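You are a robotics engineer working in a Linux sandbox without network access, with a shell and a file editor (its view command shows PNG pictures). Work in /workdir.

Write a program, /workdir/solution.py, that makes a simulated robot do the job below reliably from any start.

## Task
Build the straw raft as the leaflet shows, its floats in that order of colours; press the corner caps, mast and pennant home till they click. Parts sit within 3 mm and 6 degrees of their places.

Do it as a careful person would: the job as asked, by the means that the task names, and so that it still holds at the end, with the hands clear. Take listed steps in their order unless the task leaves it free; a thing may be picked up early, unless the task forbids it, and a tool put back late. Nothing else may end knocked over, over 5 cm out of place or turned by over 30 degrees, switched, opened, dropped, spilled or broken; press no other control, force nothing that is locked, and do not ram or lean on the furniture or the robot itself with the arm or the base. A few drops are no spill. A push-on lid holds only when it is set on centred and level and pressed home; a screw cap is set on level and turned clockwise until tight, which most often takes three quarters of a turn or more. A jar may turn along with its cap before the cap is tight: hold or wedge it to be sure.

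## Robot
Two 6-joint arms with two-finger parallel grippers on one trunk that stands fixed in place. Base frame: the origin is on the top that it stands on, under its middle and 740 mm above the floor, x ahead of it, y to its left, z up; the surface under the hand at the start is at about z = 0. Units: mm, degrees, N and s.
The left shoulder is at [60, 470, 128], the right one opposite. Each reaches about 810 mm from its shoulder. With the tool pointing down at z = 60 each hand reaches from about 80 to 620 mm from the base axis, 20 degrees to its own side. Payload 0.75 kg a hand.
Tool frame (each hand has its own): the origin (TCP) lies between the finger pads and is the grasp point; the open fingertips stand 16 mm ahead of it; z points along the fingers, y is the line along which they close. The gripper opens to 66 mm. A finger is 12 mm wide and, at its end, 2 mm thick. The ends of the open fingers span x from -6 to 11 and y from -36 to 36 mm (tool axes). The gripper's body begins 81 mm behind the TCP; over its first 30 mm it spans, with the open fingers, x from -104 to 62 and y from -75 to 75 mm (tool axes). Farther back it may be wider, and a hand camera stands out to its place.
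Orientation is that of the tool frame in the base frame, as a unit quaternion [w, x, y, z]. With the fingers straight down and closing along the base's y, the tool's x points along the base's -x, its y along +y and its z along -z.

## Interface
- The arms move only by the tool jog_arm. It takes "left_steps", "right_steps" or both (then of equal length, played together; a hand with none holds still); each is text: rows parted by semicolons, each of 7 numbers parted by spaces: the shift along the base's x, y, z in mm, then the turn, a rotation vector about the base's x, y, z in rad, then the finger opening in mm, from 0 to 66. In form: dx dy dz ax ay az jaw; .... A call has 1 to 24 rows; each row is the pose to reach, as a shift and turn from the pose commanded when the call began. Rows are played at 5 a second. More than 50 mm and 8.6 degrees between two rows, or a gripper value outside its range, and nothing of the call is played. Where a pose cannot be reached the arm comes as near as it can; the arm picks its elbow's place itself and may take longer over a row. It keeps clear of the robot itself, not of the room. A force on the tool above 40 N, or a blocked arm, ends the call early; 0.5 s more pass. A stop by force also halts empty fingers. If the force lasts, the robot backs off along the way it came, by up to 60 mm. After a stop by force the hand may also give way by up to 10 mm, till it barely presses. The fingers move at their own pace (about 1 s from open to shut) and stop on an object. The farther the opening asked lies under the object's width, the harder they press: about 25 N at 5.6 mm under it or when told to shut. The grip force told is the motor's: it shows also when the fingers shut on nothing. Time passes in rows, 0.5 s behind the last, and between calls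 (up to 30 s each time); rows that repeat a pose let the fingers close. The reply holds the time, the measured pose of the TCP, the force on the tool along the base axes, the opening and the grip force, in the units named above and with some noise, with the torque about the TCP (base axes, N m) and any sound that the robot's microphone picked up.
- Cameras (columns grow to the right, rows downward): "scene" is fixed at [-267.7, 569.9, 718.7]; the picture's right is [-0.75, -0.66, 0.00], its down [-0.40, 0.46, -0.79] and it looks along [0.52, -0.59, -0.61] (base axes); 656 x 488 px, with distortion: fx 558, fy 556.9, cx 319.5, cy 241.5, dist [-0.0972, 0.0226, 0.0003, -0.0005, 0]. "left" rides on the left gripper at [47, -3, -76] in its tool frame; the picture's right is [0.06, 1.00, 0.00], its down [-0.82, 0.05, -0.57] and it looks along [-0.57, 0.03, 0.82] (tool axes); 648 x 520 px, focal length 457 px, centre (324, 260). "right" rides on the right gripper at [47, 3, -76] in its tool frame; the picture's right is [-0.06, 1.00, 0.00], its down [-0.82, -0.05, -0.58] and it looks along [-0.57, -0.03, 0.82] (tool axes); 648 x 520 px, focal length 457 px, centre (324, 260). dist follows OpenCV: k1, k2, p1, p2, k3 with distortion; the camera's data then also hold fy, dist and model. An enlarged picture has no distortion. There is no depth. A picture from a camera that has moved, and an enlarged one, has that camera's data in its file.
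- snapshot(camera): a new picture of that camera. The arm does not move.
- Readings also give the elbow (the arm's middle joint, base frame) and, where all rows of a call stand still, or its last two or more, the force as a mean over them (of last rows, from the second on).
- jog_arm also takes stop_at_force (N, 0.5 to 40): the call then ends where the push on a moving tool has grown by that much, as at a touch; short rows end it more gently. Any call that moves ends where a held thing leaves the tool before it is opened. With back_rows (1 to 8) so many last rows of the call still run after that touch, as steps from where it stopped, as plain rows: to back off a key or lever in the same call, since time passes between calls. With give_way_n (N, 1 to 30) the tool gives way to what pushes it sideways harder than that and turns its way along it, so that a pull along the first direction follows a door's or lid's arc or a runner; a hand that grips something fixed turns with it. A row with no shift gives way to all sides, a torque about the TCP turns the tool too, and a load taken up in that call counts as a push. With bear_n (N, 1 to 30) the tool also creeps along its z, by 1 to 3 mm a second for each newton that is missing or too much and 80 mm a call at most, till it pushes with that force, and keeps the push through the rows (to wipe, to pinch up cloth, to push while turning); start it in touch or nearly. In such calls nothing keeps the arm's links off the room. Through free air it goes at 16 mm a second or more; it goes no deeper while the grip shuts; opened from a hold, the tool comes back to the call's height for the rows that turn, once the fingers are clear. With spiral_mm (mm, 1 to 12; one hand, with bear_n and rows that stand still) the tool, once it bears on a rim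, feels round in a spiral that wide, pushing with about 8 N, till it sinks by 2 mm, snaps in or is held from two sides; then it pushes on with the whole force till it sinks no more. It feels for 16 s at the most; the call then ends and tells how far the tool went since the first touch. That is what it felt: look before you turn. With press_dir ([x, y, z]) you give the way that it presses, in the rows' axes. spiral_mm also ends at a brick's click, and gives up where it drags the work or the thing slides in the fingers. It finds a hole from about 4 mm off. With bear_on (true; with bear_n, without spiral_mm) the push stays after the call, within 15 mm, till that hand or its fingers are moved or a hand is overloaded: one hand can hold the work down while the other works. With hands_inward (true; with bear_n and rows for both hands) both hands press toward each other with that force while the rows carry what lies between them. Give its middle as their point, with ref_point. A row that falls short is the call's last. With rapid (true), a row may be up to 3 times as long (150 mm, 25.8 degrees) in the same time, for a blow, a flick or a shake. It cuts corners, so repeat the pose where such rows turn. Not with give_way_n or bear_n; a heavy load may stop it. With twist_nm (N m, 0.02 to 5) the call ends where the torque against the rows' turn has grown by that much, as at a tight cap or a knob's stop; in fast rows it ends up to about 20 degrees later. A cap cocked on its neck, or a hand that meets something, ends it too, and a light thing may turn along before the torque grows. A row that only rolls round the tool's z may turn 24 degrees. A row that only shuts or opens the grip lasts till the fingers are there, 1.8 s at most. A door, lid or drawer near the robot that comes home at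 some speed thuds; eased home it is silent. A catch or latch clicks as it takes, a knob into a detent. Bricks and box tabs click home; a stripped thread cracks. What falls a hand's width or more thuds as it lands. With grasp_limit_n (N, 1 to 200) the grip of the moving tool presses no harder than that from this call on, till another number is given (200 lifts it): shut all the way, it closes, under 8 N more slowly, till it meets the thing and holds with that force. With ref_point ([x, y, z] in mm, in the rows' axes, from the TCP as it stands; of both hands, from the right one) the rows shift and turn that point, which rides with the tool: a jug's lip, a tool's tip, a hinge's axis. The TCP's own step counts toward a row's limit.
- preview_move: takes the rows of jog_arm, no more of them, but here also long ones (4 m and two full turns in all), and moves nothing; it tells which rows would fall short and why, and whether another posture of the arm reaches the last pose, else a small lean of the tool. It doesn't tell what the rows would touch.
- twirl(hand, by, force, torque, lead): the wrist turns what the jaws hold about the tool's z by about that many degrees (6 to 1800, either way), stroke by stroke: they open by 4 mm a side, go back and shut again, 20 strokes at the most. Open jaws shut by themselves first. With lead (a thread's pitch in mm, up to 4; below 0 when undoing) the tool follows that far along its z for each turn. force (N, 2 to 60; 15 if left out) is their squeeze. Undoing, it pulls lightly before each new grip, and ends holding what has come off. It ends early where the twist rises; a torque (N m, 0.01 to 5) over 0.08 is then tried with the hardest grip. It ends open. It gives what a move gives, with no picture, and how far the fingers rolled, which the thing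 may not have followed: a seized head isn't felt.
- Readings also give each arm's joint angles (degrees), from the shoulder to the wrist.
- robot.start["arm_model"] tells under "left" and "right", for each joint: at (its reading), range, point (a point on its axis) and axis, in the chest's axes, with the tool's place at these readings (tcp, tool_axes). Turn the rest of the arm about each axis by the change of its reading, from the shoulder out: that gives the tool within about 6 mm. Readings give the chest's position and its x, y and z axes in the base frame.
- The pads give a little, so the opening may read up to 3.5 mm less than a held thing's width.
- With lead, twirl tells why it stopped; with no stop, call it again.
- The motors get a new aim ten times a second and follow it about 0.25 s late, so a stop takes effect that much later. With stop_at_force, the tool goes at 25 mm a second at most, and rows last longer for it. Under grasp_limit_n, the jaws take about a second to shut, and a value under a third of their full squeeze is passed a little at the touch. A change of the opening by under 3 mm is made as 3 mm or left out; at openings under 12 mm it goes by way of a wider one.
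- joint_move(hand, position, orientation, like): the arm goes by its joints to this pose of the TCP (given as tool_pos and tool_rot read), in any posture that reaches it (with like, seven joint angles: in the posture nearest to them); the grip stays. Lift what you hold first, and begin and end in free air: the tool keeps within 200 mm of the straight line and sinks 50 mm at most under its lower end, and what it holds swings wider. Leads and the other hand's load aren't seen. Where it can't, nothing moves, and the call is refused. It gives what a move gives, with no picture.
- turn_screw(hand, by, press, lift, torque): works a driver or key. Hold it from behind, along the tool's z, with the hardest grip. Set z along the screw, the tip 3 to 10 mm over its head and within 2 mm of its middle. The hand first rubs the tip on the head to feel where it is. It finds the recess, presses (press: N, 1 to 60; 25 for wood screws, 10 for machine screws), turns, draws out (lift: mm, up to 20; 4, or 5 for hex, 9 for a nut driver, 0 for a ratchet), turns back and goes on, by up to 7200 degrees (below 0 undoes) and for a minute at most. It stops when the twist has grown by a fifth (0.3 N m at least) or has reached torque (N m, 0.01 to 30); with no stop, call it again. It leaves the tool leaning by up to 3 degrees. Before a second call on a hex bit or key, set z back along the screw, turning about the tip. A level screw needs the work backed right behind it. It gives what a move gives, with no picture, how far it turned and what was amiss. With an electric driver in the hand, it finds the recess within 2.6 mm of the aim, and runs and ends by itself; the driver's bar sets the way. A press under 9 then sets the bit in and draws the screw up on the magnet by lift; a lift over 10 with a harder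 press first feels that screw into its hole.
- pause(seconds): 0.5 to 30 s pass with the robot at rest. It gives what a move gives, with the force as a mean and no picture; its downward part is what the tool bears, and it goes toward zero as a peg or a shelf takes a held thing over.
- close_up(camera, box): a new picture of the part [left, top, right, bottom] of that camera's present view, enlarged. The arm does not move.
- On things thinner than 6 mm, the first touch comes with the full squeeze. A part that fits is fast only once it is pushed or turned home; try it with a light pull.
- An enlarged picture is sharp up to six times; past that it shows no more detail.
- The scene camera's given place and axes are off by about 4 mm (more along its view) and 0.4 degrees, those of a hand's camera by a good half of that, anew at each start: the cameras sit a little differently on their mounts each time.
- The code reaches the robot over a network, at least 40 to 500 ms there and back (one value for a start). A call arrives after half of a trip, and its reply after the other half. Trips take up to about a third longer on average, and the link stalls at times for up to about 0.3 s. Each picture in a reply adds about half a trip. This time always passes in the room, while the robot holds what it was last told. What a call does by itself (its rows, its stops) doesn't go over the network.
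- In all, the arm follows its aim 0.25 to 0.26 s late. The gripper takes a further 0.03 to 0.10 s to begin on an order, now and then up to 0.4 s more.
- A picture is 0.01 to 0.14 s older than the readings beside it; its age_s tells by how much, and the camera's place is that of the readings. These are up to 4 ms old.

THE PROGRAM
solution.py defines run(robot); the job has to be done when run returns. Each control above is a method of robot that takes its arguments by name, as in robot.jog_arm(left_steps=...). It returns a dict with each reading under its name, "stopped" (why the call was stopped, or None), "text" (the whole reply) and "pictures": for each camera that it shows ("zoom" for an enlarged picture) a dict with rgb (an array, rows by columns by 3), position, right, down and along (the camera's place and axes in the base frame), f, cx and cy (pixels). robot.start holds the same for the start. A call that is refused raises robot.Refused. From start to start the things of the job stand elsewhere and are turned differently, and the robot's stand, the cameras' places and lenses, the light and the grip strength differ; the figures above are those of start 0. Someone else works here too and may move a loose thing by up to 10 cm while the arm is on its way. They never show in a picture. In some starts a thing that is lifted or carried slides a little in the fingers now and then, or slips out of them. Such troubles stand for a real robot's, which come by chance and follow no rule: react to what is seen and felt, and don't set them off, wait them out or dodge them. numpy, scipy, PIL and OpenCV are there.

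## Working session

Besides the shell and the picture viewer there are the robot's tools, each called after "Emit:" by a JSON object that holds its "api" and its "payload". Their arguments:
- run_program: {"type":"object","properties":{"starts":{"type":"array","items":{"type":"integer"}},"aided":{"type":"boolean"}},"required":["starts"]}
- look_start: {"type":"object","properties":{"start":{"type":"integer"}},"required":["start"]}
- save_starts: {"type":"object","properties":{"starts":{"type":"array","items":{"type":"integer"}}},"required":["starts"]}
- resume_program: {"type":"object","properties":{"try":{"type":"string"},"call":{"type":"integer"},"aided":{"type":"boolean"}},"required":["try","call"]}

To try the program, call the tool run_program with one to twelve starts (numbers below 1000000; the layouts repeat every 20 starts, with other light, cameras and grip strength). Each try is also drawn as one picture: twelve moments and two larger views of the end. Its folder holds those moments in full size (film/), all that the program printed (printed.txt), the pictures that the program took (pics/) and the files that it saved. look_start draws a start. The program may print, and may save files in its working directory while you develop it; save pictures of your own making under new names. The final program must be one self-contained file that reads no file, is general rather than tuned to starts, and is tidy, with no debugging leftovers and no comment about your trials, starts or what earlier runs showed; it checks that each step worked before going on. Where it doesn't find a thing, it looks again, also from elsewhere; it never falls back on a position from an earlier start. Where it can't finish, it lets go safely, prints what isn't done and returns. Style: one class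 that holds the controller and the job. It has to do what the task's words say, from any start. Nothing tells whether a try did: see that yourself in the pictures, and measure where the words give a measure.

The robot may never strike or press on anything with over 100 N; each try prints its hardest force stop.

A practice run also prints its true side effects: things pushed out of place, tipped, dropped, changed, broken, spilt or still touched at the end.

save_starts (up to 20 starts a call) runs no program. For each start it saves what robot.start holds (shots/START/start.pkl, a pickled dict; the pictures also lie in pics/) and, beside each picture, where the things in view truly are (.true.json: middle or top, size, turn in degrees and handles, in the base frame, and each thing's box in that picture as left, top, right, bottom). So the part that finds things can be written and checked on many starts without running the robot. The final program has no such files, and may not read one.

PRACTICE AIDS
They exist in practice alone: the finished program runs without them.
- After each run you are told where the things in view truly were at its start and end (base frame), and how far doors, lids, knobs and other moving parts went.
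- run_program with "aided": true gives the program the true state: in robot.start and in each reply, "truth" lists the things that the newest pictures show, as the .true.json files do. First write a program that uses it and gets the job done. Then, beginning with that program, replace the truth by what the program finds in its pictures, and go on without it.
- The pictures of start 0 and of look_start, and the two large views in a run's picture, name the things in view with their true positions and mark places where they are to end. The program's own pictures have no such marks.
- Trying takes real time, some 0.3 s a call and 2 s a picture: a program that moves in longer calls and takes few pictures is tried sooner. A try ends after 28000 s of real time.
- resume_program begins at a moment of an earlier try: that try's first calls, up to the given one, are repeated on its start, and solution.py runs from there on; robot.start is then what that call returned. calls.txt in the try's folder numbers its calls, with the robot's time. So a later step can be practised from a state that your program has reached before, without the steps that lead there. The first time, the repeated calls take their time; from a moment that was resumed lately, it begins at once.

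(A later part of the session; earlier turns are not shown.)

```bash
cd /workdir && ls && wc -l src/* && cat dev/build.py && cat dev/footer.py
```

```text
dev
pics
runs
shots
solution.py
src
start0
   19 src/0_head.py
  244 src/a_geom.py
  264 src/b_vision.py
  171 src/c_kit.py
  104 src/d_arm.py
  945 src/e_job.py
 1747 total
# build.py [final] | [resume state.pkl] [extra.py]
import sys,glob,os
s='\n\n'.join(open(f).read() for f in sorted(glob.glob('/workdir/src/*.py')))
a=sys.argv[1:]
if a[:1]!=['final']:
    f=open('/workdir/dev/footer.py').read()
    if a[:1]==['resume']: f=f.replace('RESUME = None',f'RESUME = {os.path.abspath(a[1])!r}'); a=a[2:]
    s+=f+''.join('\n'+open(x).read() for x in a)
open('/workdir/solution.py','w').write(s); compile(s,'s','exec'); print(s.count('\n'),'lines')


# ================= dev footer =================
import pickle, os, time, sys
np.set_printoptions(precision=1, suppress=True, linewidth=200)
SHARED = list(KINDS.values()) + [s for ss in STEPS for s in ss]
class _P(pickle.Pickler):
    def persistent_id(self, o):
        if isinstance(o, Record):
            for i, s in enumerate(SHARED):
                if o is s: return i
class _U(pickle.Unpickler):
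    def persistent_load(self, i): return SHARED[i]
class Tap:
    def __init__(s, r): s.r = r; s.start = r.start; s.Refused = r.Refused; s.n = 0; s.t = r.start.get('t', 0); s.rec = [('start', {}, s.pack(r.start))]
    def pack(s, rep):
        return {**rep, 'pictures': {c: {**p, 'rgb': cv2.imencode('.png', p['rgb'], [cv2.IMWRITE_PNG_COMPRESSION, 1])[1]} for c, p in rep.get('pictures', {}).items()}} if LIVE else None
    def __getattr__(s, name):
        def f(**k):
            s.n += 1; rep = getattr(s.r, name)(**k); s.t = rep.get('t', s.t); s.rec.append((name, k, s.pack(rep))); s.last = rep
            t = rep['text']
            for line in t.split('\n'):
                if any(w in line for w in ('heard', 'thud', 'reach', 'stopped', 'short', 'crack')) and 'stopped: None' not in line: log('  !!', line[:230])
            return rep
        return f
LIVE = True; B = None; VIEWS = []; DEPTH = [0]
LOG = open('log.txt', 'w')
def log(*a): _print(f'{B.robot.n:3d} {B.robot.t:5.0f}' + ' ' * DEPTH[0], *a, flush=True, file=LOG)
def short(x):
    if isinstance(x, Record): return getattr(x, 'name', None) or (x.arm.name[0] + str(getattr(x, 'no', '')) if hasattr(x, 'arm') else '')
    return ''
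def paint(view, fit):
    if not hasattr(view, 'im'): return
    for p, i, s in zip(project(view, carry(fit.pose, fit.samples.place)), fit.samples.inner, fit.share):
        cv2.circle(view.im, (int((p[0] + .5) * 16 - 8), int((p[1] + .5) * 16 - 8)), 10, (0, 0, 255) if s < 0.1 else (255, 255, 0) if i else (0, 255, 0), -1, cv2.LINE_AA, 4)
_fit_edges = fit_edges; LAST = [None, None]
def fit_edges(view, kind, *a, **k):
    f = _fit_edges(view, kind, *a, **k); LAST[:] = view, f; return f
def flush_views(keep=0):
    while len(VIEWS) > keep:
        v = VIEWS.pop(0); im = np.ascontiguousarray(v.im[::-1, ::-1]); cv2.putText(im, f'{v.no} {v.arm.name}', (5, 22), 0, .7, (255, 255, 255), 2)
        cv2.imwrite(f'{OUT}v{v.no:04d}.jpg', im, [cv2.IMWRITE_JPEG_QUALITY, 92])
OUT = ''
class Dev(RaftBuilder):
    def keep(s, v):
        v.im = np.clip(v.rgb[:, :, ::-1], 0, 255).astype(np.uint8).copy(); v.no = s.robot.n + (1000 if v.arm.name == 'right' and not s.robot.n else 0); VIEWS.append(v); flush_views(6); return v
    def view_of(s, *a): return s.keep(super().view_of(*a))
    def look_closely(s, *a): return s.keep(super().look_closely(*a))
    def absorb(s, o, node, T, info):
        v, f = LAST; k = getattr(node, 'kind', None); c = at(*k.centre) if k else np.eye(4)
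        d = unstep(inv(s.between(o, node)[0] @ c) @ T @ c); sd0 = np.sqrt(np.diag(doubt_at(s.doubt_between(o, node), c)))
        super().absorb(o, node, T, info); sd = np.sqrt(np.diag(doubt_at(s.doubt_between(o, node), c)))
        if f is not None and f.pose is T:
            paint(v, f)
            if short(node) not in ('board', 'leaflet') or np.abs(d[:3]).max() > 2:
                log(f'  see {short(v)} {short(node) or "hand"} n{len(f.share)} m{f.match:.2f} d{d[:3]}{np.degrees(d[3:])} sd{sd0[:3].max():.1f}>{sd[:3]}{np.degrees(sd[3:])}')
    def track(s, view, thing, *a, **k):
        r = super().track(view, thing, *a, **k)
        if r is False:
            if LAST[1] is not None: paint(*LAST)
            log(f'  MISS {short(view)} {thing.name}', LAST[1] and f'n{len(LAST[1].share)} m{LAST[1].match:.2f}')
        return r
    def offset(s, arm, *a):
        r = super().offset(arm, *a); s.trail.append(f'{r[0]:.0f}/{np.linalg.norm(r[1]):.1f}' + (f's{r[2]:.1f}' if r[2] > .6 else '') + (f'F{arm.force[2]:.0f}' if arm.force[2] > 7 else '')); return r
    def ease(s, arm, goal, way, short_, *a, **k):
        s.trail = []
        try: return super().ease(arm, goal, way, short_, *a, **k)
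        finally: log(f'  ease {short_:.0f}:', ' '.join(s.trail))
    def misfit(s, thing, seat):
        r = super().misfit(thing, seat)
        if np.linalg.norm(r[0]) < 15: log(f'  misfit {thing.name} {r[0]} {r[1]:.1f}')
        return r
    def press(s, arm, give):
        n = len(s.robot.rec); super().press(arm, give)
        log('  press', *[f"{r[arm.name + '_tool_pos'][2]:.1f}F{r[arm.name + '_force'][2]:.0f}" for _, _, r in s.robot.rec[n - 1:] if r])
    def is_reversed(s, view, thing):
        if thing.kind.flip is not None:
            T, h = s.between(view.arm.camera, thing)[0], s.hiders(s.where(view.arm.camera), [thing])
            fs = [fit_edges(view, thing.kind, T @ t, doubt_of(0.3, 0.5), h) for t in (np.eye(4), thing.kind.flip)]
            log('  ends', thing.name, *[f and f'{f.worth:.2f}{darker_pit(view, thing.kind, f.pose):+.2f}' for f in fs])
        return super().is_reversed(view, thing)
    def advance(s, seats):
        if LIVE:
            with open(f's{s.robot.n:04d}.pkl', 'wb') as f: _P(f).dump({k: v for k, v in s.__dict__.items() if k != 'robot'})
        log('ADVANCE', seats[0].name); return super().advance(seats)
def traced(name):
    inner = getattr(Dev, name)
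    def f(s, *a, **k):
        n0 = s.robot.n; DEPTH[0] += 1
        try: r = inner(s, *a, **k); return r
        except RuntimeError as e: r = f'ERR {e}'; raise
        except BaseException: r = 'CRASH'; raise
        finally:
            DEPTH[0] -= 1; arm = a[0] if a and any(a[0] is x for x in s.arms) else None
            extra = f' tcp{s.where(arm.tool)[:3, 3].round().astype(int)} lean{angle(s.where(arm.tool)[:3, 2], -UP):.0f} w{arm.width:.1f} f{arm.force.round().astype(int)}' if arm else ''
            if name == 'discover':
                if r is True: T = s.where(a[1]); log(f'FOUND {a[1].name} {carry(T, a[1].kind.centre)} x{T[:3, 0]} z{T[:3, 2]}')
            else: log(f'{name}<{n0}', *[short(x) for x in a if short(x)], ('-> ' + str(r)) if isinstance(r, (str, bool)) else '', extra)
    setattr(Dev, name, f)
for _n in 'discover park station travel pick let_go insert push_home set_down calibrate'.split(): traced(_n)
RESUME = None
SAID = []; _print = print
def print(*a, **k): log('SAID', *a); _print(B.robot.n, *[x.replace('Trying again: ', '') for x in a], end=' | ')
def run(robot):
    global B
    B = Dev(Tap(robot))
    if RESUME:
        with open(RESUME, 'rb') as f: B.__dict__.update(_U(f).load())
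        B.robot.n = int(RESUME[-8:-4]); Dev.calibrate = lambda s: None; B.note(robot.start)
        for t in B.things: vars(t).update({'clicked': False, 'pushed': 0, **vars(t)})
    try: B.run()
    finally:
        flush_views()
        if LIVE: pickle.dump((RESUME, B.robot.rec), open('rec.pkl', 'wb'))
        _print('cpu', round(time.process_time()))
```

```bash
cd /workdir && cat src/0_head.py src/a_geom.py src/c_kit.py
```

```text
"""Builds the straw raft with two arms.

The hand cameras find each part by its colour and measure it by fitting the edges of its shape. One Kalman filter
holds the places of all things together with the errors of both arms. One hand carries a part while the other
hand's camera watches it against its seat; the part is then eased in by the readings, and checked afterwards.
Units: mm, degrees, N.
"""
from itertools import product
from types import SimpleNamespace as Record

import cv2
import numpy as np
from scipy.linalg import block_diag
from scipy.optimize import linear_sum_assignment
from scipy.spatial import ConvexHull
from scipy.spatial.distance import cdist
from scipy.spatial.transform import Rotation

UP = np.array([0.0, 0.0, 1.0])
# ---------------------------------------------------------------- rigid motions

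def pose(turn=None, shift=None):
    """A 4 x 4 pose from a rotation matrix and a position."""
    out = np.eye(4)
    if turn is not None:
        out[:3, :3] = turn
    if shift is not None:
        out[:3, 3] = shift
    return out


def at(x, y, z):
    return pose(shift=(x, y, z))


def about(axis, degrees):
    """The pose (or poses) that turns about the x (0), y (1) or z (2) axis."""
    c, s = np.cos(np.radians(degrees)), np.sin(np.radians(degrees))
    i, j = (axis + 1) % 3, (axis + 2) % 3
    out = np.zeros(np.shape(c) + (4, 4)) + np.eye(4)
    out[..., i, i], out[..., i, j], out[..., j, i], out[..., j, j] = c, -s, s, c
    return out


def inv(T):
    return pose(T[:3, :3].T, -T[:3, :3].T @ T[:3, 3])


def carry(T, points):
    """Points moved by a pose, or by each of many poses."""
    shift = T[:3, 3] if T.ndim == 2 else T[..., None, :3, 3]
    return np.asarray(points, float) @ np.swapaxes(T[..., :3, :3], -1, -2) + shift


def step(v):
    """The pose of a shift (mm) and a rotation vector (rad)."""
    return pose(cv2.Rodrigues(np.asarray(v[3:], float))[0], v[:3])


def unstep(T):
    return np.r_[T[:3, 3], Rotation.from_matrix(T[:3, :3]).as_rotvec()]


def steps_between(poses):
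    """From each pose to the next: the shift and the rotation vector, in the axes of their parent frame."""
    turns = Rotation.from_matrix(poses[1:, :3, :3] @ np.swapaxes(poses[:-1, :3, :3], 1, 2))
    return np.c_[np.diff(poses[:, :3, 3], axis=0), turns.as_rotvec()]


def unit(v):
    v = np.asarray(v, float)
    return v / (np.linalg.norm(v, axis=-1, keepdims=True) + 1e-12)


def angle(a, b):
    return np.degrees(np.arccos(np.clip(unit(a) @ unit(b), -1, 1)))


def heading(v):
    return np.degrees(np.arctan2(v[1], v[0]))


def doubt_of(shift, degrees):
    """A pose's covariance from its likely errors along and about its own axes."""
    return np.diag(np.r_[np.broadcast_to(shift, 3), np.radians(np.broadcast_to(degrees, 3))] ** 2)


def adjoint(T):
    """Turns a small step of the frame T into the same step of T's parent frame."""
    turn, out = T[:3, :3], np.zeros((6, 6))
    out[:3, :3] = out[3:, 3:] = turn
    out[:3, 3:] = np.cross(T[:3, 3], turn.T).T
    return out


def doubt_at(doubt, T):
    """The covariance that a frame's doubt brings to the frame T fixed in it."""
    shift = adjoint(inv(T))
    return shift @ doubt @ shift.T


# ---------------------------------------------------------------- shapes
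# A shape has convex solids (to hide and to collide), points on its sharp edges
# (place, tangent, normals of the two faces) and rings of its round surfaces
# (centre, axis, radius, slope), which give the outline for each view.

def shape(solids=(), edges=None, rings=None):
    return Record(solids=list(solids),
                  centres=np.array([s.centre for s in solids]).reshape(-1, 3),
                  radii=np.array([s.radius for s in solids]),
                  edges=np.zeros((0, 4, 3)) if edges is None else edges,
                  rings=np.zeros((0, 8)) if rings is None else rings)


def solid(corners):
    corners = np.asarray(corners, float)
    hull = ConvexHull(corners)
    planes = hull.equations[np.unique(hull.equations.round(4), axis=0, return_index=True)[1]]
    centre = (corners.min(0) + corners.max(0)) / 2
    return Record(corners=corners, planes=planes, hull=hull, centre=centre,
                  radius=np.linalg.norm(corners - centre, axis=1).max())


def block(corners, spacing=3.0):
    """A convex body with flat faces."""
    body = solid(corners)
    hull, found = body.hull, {}
    for face, others in enumerate(hull.neighbors):
        for k, other in enumerate(others):
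            a, b = hull.equations[face, :3], hull.equations[other, :3]
            if a @ b < 0.95:
                found[tuple(sorted(np.delete(hull.simplices[face], k)))] = a, b
    edges = []
    for (i, j), (a, b) in sorted(found.items()):
        start, run = body.corners[i], body.corners[j] - body.corners[i]
        count = int(np.linalg.norm(run) / spacing + 0.37)
        edges += [(start + run * (n + 0.5) / count, unit(run), a, b) for n in range(count)]
    return shape([body], np.array(edges).reshape(-1, 4, 3))


def box(x, y, z, spacing=3.0):
    return block(list(product(x, y, z)), spacing)


def spokes(count):
    turn = (np.arange(count) + 0.5) * 2 * np.pi / count
    return np.c_[np.cos(turn), np.sin(turn), np.zeros(count)]


def rim(radius, z, first, second, spacing=1.5):
    """A circular edge; the normals of its faces are given as (outward, upward)."""
    out = spokes(int(np.clip(2 * np.pi * radius / spacing + 0.37, 12, 48)))
    faces = [unit(out * n[0] + UP * n[1]) for n in (first, second)]
    return shape(edges=np.stack([out * radius + UP * z, np.cross(UP, out), *faces], axis=1))


def turned(profile, spacing=1.5):
    """A convex body turned about z, from (radius, z) pairs that run upward."""
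    profile = np.array(profile, float)
    runs = np.diff(profile, axis=0)
    normals = [(0, -1), *unit(np.c_[runs[:, 1], -runs[:, 0]]), (0, 1)]
    rims = [rim(*profile[i], normals[i], normals[i + 1], min(spacing, 1.5)) for i in range(len(profile))]
    rings = []
    for start, run in zip(profile, runs):
        count = int(run[1] / spacing + 0.37)
        for n in range(count):
            radius, z = start + run * (n + 0.5) / count
            rings.append((0, 0, z, 0, 0, 1, radius, -run[0] / run[1]))
    body = solid(np.vstack([spokes(12) * radius + UP * z for radius, z in profile]))
    return shape([body], np.vstack([r.edges for r in rims]), np.array(rings).reshape(-1, 8))


def bore(radius, z, facing=1):
    """The mouth of a round hole in a level face."""
    return rim(radius, z, (0, facing), (-1, 0), 1.2)


def torus(major, minor):
    out = spokes(48)
    rings = np.c_[out * major, np.cross(UP, out), np.full(48, minor), np.zeros(48)]
    section = spokes(8)[:, [0, 2, 1]] * minor * 0.97 + (major, 0, 0)
    solids = [solid(np.vstack([carry(about(2, a + b), section) for b in (0, 30)])) for a in range(0, 360, 30)]
    return shape(solids, rings=rings)


def moved(T, part):
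    edges = part.edges @ T[:3, :3].T
    edges[:, 0] += T[:3, 3]
    rings = np.c_[carry(T, part.rings[:, :3]), part.rings[:, 3:6] @ T[:3, :3].T, part.rings[:, 6:]]
    return shape([solid(carry(T, s.corners)) for s in part.solids], edges, rings)


def depth_in(solids, points):
    """How deep each point lies in the solids; below 0, about how far outside."""
    depth = np.full(len(points), -np.inf)
    for s in solids:
        depth = np.maximum(depth, -(points @ s.planes[:, :3].T + s.planes[:, 3]).max(1))
    return depth


def joined(*parts):
    """One shape from several, without the edges that another part covers or continues."""
    edges = []
    for part in parts:
        others = [s for other in parts if other is not part for s in other.solids]
        place, _, a, b = part.edges.transpose(1, 0, 2)
        probes = (a - 0.5 * b, b - 0.5 * a, a + b)
        free = np.all([depth_in(others, place + 0.2 * p) < 0 for p in probes], axis=0)
        is_bore = depth_in(others, place + 0.2 * a) < 0 if not part.solids else False
        edges.append(part.edges[free | is_bore])
    return shape([s for part in parts for s in part.solids], np.vstack(edges),
                 np.vstack([part.rings for part in parts]))


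def skin(part, spacing):
    """Points on the shape's surface, about that far apart."""
    points = []
    for s in part.solids:
        for a, b, c in s.corners[s.hull.simplices]:
            count = int(np.linalg.norm([b - a, c - a, c - b], axis=1).max() / spacing * 2) + 1
            i, j = np.nonzero(np.add.outer(*[np.arange(count + 1)] * 2) <= count)
            points.append(a + np.outer(i, b - a) / count + np.outer(j, c - a) / count)
    points = np.vstack([s.corners for s in part.solids] + points)
    points = points[depth_in(part.solids, points) < 0.1]
    return points[np.unique(np.rint(points / spacing), axis=0, return_index=True)[1]]


def blocked(part, eye, points, far=1.0):
    """Which sight lines from the eye meet the shape before far times the way to their point."""
    rays, middles = points - eye, part.centres - eye
    passing = (middles ** 2).sum(1) - part.radii ** 2 < np.maximum(unit(rays) @ middles.T, 0) ** 2
    hit = np.zeros(len(points), bool)
    for number in np.flatnonzero(passing.any(0)):
        planes, near = part.solids[number].planes, passing[:, number] & ~hit
        rate = rays[near] @ planes[:, :3].T
        cross = -(planes[:, :3] @ eye + planes[:, 3]) / np.where(rate == 0, 1e-12, rate)
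        hit[near] = np.where(rate < 0, cross, 0).max(1) < np.where(rate >= 0, cross, far).min(1)
    return hit


def contours(part, eye):
    """Points of the shape's edges as seen from the eye: place, tangent, the way out of the body,
    the way off its surface, and whether both faces are seen."""
    place, tangent, a, b = part.edges.transpose(1, 0, 2)
    sight = unit(eye - place)
    face_a, face_b = (a * sight).sum(1), (b * sight).sum(1)
    seen = np.maximum(face_a, face_b) > 0.08
    crease = np.minimum(face_a, face_b) > 0.08
    off = unit(a + b + 0.2 * sight)
    centre, axis, radius, slope = part.rings[:, :3], part.rings[:, 3:6], part.rings[:, 6], part.rings[:, 7]
    height = ((eye - centre) * axis).sum(1)
    level = eye - centre - height[:, None] * axis
    cos = (radius - slope * height) / (np.linalg.norm(level, axis=1) + 1e-9)
    sin = np.sqrt(np.clip(1 - cos ** 2, 0, 1))
    groups = [(place, tangent, a + b, off, crease, seen)]
    for side in (1, -1):
        out = unit(level) * cos[:, None] + np.cross(axis, unit(level)) * (side * sin)[:, None]
        normal = unit(out + axis * slope[:, None])
        point = centre + out * radius[:, None]
        groups.append((point, unit(np.cross(normal, eye - point)), normal, normal,
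                       np.zeros(len(cos), bool), np.abs(cos) < 0.9))
    *columns, keep = (np.concatenate(column) for column in zip(*groups))
    return [column[keep] for column in columns]
# ---------------------------------------------------------------- the kit

BOARD_TOP = 8.6
FINGERTIP, PAD_MIDDLE = 15.5, 3.3
SPINS = about(2, np.arange(0, 360, 15))
HALF_TURNS = about(2, np.array([0, 180]))
LYING = about(1, 90)
PAD = np.array([PAD_MIDDLE, 0, FINGERTIP - 4])
PAD_POINTS = PAD + [(-15, 0, 0), (15, 0, 0)]
PUSHES = np.array([about(1, 180 + lean) @ at(4 * np.sign(lean) - PAD_MIDDLE, 0, -FINGERTIP)
                   for lean in range(-40, 41, 10)])     # the shut fingertips on a top, flat or on their lower corner
BOARD_SPOTS = np.array(list(product(range(-145, 106, 15), range(-350, 351, 15), [0])), float)

USUAL = dict(
    rests=[np.eye(4)],          # how it may lie on level ground
    lays=[0],                   # which of these it may be put down in
    twins=np.eye(4)[None],      # the turns that leave it the same
    spin=None,                  # the axis that it is round about
    turns=(0,),                 # the turns on the ground that leave it nearly the same
    flip=None,                  # the turn that swaps its unlike ends
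    pit=None,                   # the mouth of a hole that tells its ends apart
    mates=[(0, 0, 0)],          # the points that have to meet the seat
    width=0.0, squeeze=200,     # between the jaws, and their greatest force
    enough=14, match=0.5,       # so many edge points have to be in view, and this share of them has to fit
    shown=0.8, trust=1.0)       # the share that has to be in view to find it, and the weight of its edges


def grip(point, lean, spin=0, lead=4.0, lowest=None, cost=0.0):
    """The tool's pose in a thing's frame, and a cost. It comes from the thing's top, leaning about the line of its
    jaws; the fingertips end a lead past the point, or their lowest corner at that height."""
    tool = at(*point) @ about(2, spin) @ about(1, 180 + lean) @ at(-PAD_MIDDLE, 0, lead - FINGERTIP)
    if lowest is not None:
        tool[2, 3] += lowest - carry(tool, [(PAD_MIDDLE + x, 0, FINGERTIP) for x in (-5, 5)])[:, 2].min()
    return tool, cost


def kind_of(parts, marked=None, unseen=(), grips=(), **traits):
    """A kind of thing: its coloured parts, of which the first few may be marked as those to find it by,
    its solids that give no edges, its grips, and the traits in which it is not as usual."""
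    body = shape([s for part in [p for p, _ in parts] + list(unseen) for s in part.solids])
    mark = shape([s for part, _ in parts[:marked] for s in part.solids])
    size = np.ptp(np.vstack([s.corners for s in body.solids]), axis=0).max()
    probes, cloud = skin(mark, max(2.5, size / 60)), skin(body, max(5.0, size / 30))
    free = np.diag([1.0] * 3 + [axis != traits.get("spin") for axis in range(3)])
    return Record(parts=parts, free=free, colour=parts[0][1], body=body, size=size, cloud=cloud,
                  probes=probes[np.random.default_rng(0).permutation(len(probes))[:120]],
                  centre=(cloud.min(0) + cloud.max(0)) / 2, area=sum(s.hull.area for s in mark.solids) / 4,
                  grips=np.array([g for g, _ in grips]), costs=np.array([c for _, c in grips]), **{**USUAL, **traits})


def frame_kind():
    parts = []
    for s in (1, -1):
        parts += [box((-97, 97), (82 * s, 104 * s), (0, 8.1)), box((82.1 * s, 91.9 * s), (-85, 85), (0, 5.1)),
                  box((-77.7, 77.7), (101.2 * s, 104 * s), (1, 16.3))]
        parts += [block([(x + e * half, y * s, z) for e in (1, -1) for y in (82, 99.9)
                         for half, z in ((6.5, 1), (6.5, 15.3), (4.6, 18.6))]) for x in range(-78, 79, 26)]
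        for e in (1, -1):
            parts += [box((79 * e, 96.9 * e), (82.1 * s, 99.8 * s), (1, 20.9)),
                      moved(at(87 * e, 91 * s, 0), turned([(4, 17), (4, 39.1), (3.1, 40)]))]
    return kind_of([(joined(*parts), "white")], enough=120, match=0.45, shown=0.6)


def board_kind():
    slab = box((-154.4, 114), (-360, 360), (-BOARD_TOP, 0), 8)
    rails = [box((-140, 100), (y - 4, y + 4), (0, 8.5)) for y in (180, 320)]
    rails += [box((x - 4, x + 4), (-295, -140), (0, 8.5)) for x in (-50, 60)]
    stand = moved(at(-40, -335, 0), turned([(11.5, 0), (11.5, 22)]))
    return kind_of([(slab, "wood")], unseen=rails + [stand], enough=30, match=0.4, trust=0.1,
                   floor=shape([s for part in [slab] + rails for s in part.solids]))


def leaflet_kind():
    def sheet(half):
        return block([(x + back, y, z) for x, z in ((0, 0), (149, 266)) for y in (-half, half) for back in (0, 1)], 8)

    return kind_of([(sheet(210), "white")], unseen=[moved(at(1, 0, -1), sheet(225))], enough=20, trust=0.02)


def float_kind(colour):
    straw = turned([(5.9, -99.8), (5.9, 99.8)], 4)
    straw.edges = np.vstack([rim(5.9, z, (1, 0), (1, 0), 1.0).edges for z in (-99.8, 99.8)])
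    grips = [grip((x, 0, 0), lean, lowest=-4.0, cost=(x / 25) ** 2) for x in range(-40, 41, 20)
             for lean in range(-50, 51, 10)]
    return kind_of([(moved(LYING, straw), colour)], rests=[at(0, 0, 6)], twins=HALF_TURNS, spin=0, width=12, squeeze=12,
                   grips=grips, mates=[(-91, 0, 0), (91, 0, 0)], enough=25)


def bar_kind():
    bar = joined(box((-98, 98), (-9, 9), (0, 8)), turned([(4, 1), (4, 19), (3, 20)]),
                 *[moved(at(x, 0, 0), bore(4.5, 8)) for x in (-87, 87)])
    grips = [grip((x, 0, 4), lean, lowest=2.0, cost=(x / 25) ** 2) for x in range(-60, 61, 15)
             for lean in range(-50, 51, 10)]
    rests = [np.eye(4), at(0, 0, 1) @ about(0, 25), at(0, 0, 9) @ about(0, 90)]
    return kind_of([(bar, "green")], rests=rests, twins=HALF_TURNS, width=18, grips=grips,
                   mates=[(-87, 0, 0), (87, 0, 0)], enough=30)


def deck_kind():
    deck = joined(box((-103, 103), (-23, 23), (0, 6)), moved(at(-45, 0, 0), turned([(8, 1), (8, 20.5), (6.5, 22)])),
                  moved(at(25, 0, 0), turned([(8.3, 1), (8.3, 22)])), moved(at(25, 0, 0), bore(5.5, 22)),
                  *[moved(at(x, 0, 0), bore(4.5, 6)) for x in (-91, 91)])
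    grips = [grip((x, 0, 3), lean, spin, lowest=1.2, cost=(x / 20) ** 2) for x in range(-45, 46, 15)
             for lean in range(-50, 51, 10) for spin in (0, 180)]
    return kind_of([(deck, "brown")], turns=(0, 180), flip=about(2, 180), pit=at(25, 0, 22), width=46, grips=grips,
                   mates=[(-91, 0, 0), (91, 0, 0)], enough=40)


def cap_kind():
    cap = joined(turned([(8, 0), (8, 15.5), (6.5, 17)]), bore(5.5, 0, -1))
    grips = [grip((0, 0, 11.5 if abs(lean) < 35 else 10 if abs(lean) < 90 else 7), lean, lead=3.5)
             for lean in range(-170, 181, 10)]
    rests = [np.eye(4), at(0, 0, 17) @ about(0, 180), at(-8.5, 0, 8) @ LYING]
    return kind_of([(cap, "black")], rests=rests, twins=SPINS, spin=2, turns=(0, 180), pit=about(0, 180), width=16,
                   flip=rests[1], grips=grips, lays=[0, 2])


def ring_kind():
    grips = [grip((0, 0, 0), lean, lowest=-3.8) for lean in range(-40, 41, 10)]
    return kind_of([(torus(14.5, 5), "orange")], rests=[at(0, 0, 5.5)], twins=SPINS, spin=2, width=39, grips=grips)


def mast_kind():
    top = joined(turned([(4, 33), (4, 149), (3, 150)], 3), turned([(6.5, 32), (6.5, 35)]))
    foot = turned([(3, 0), (4, 1), (4, 34)], 3)
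    grips = [grip((0, 0, z), side * lean, cost=(z - 44) / 15) for z in (44, 60, 80) for side in (1, -1)
             for lean in range(35, 86, 10)]
    return kind_of([(top, "purple"), (foot, "purple")], marked=1, rests=[np.eye(4), at(-75, 0, 5) @ LYING],
                   twins=SPINS, spin=2, turns=(0, 180), flip=at(0, 0, 150) @ about(0, 180), width=8, grips=grips,
                   match=0.6)


def sail_kind():
    stripes = [box((7.4 * s, 46 * s), (-0.65, 0.65), z) for s in (1, -1) for z in ((17.6, 31.2), (44.8, 58.4))]
    cloth = joined(turned([(7.2, 0), (7.2, 90)], 3), bore(4.6, 90), box((-46, 46), (-0.6, 0.6), (4, 72)))
    grips = [grip((0, 0, 84), lean, spin) for lean in range(-70, 71, 10) for spin in range(0, 180, 15)]
    return kind_of([(joined(*stripes), "red"), (cloth, "white")], marked=1, twins=HALF_TURNS, turns=(0, 180),
                   rests=[np.eye(4), at(0, 45, 7.2) @ about(0, 90)], width=14.4, grips=grips, match=0.4,
                   mates=[(-8, 0, 0), (8, 0, 0)], enough=40)


def pennant_kind():
    flag = block([(x, y, z) for y in (-0.65, 0.65) for x, z in ((6, 4), (6, 22), (36, 14))], 1.5)
    pennant = joined(turned([(7, 0), (7, 22.5), (5.5, 24)]), flag, bore(5.3, 0, -1))
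    grips = [grip((0, 0, 15), lean, spin + skew, cost=abs(skew) / 20) for lean in range(-70, 71, 10)
             for spin in (0, 180) for skew in (-12, 0, 12)]
    rests = [np.eye(4)] + [at(0, 12 * s, 7) @ about(0, 90 * s) @ about(2, -10 * s) for s in (1, -1)]
    return kind_of([(pennant, "pink")], rests=rests, width=14, grips=grips, match=0.65)


def seat_of(name, on, point, entry, turn=0, click=False):
    """A part's place: a point on what carries it, its turn on the frame, and how far above it the fit begins."""
    return Record(name=name, on=on, point=point, entry=entry, turn=turn, click=click)


KINDS = {"frame": frame_kind(), "board": board_kind(), "leaflet": leaflet_kind(),
         **{f"{colour} float": float_kind(colour) for colour in ("red", "yellow", "blue")},
         "bar": bar_kind(), "cap": cap_kind(), "deck": deck_kind(), "ring": ring_kind(), "mast": mast_kind(),
         "sail": sail_kind(), "pennant": pennant_kind()}

FLOAT_ORDER = ("red", "yellow", "blue", "blue", "yellow", "red")
STEPS = [
    [seat_of(f"{colour} float", "frame", (65 - 26 * n, 0, 14), 10.6, 90) for n, colour in enumerate(FLOAT_ORDER)],
    [seat_of("bar", "frame", (0, y, 21), 19) for y in (91, -91)],
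    [seat_of("cap", "frame", (x, y, 29), 11, click=True) for x in (87, -87) for y in (91, -91)],
    [seat_of("deck", "bar", (0, 0, 8), 12, -90)],
    [seat_of("ring", "deck", (-45, 0, 11.6), 16)],
    [seat_of("mast", "deck", (25, 0, 6), 16, click=True)],
    [seat_of("sail", "mast", (0, 0, 35.2), 115, 90)],
    [seat_of("pennant", "mast", (0, 0, 134), 16, -90, click=True)],
]
```

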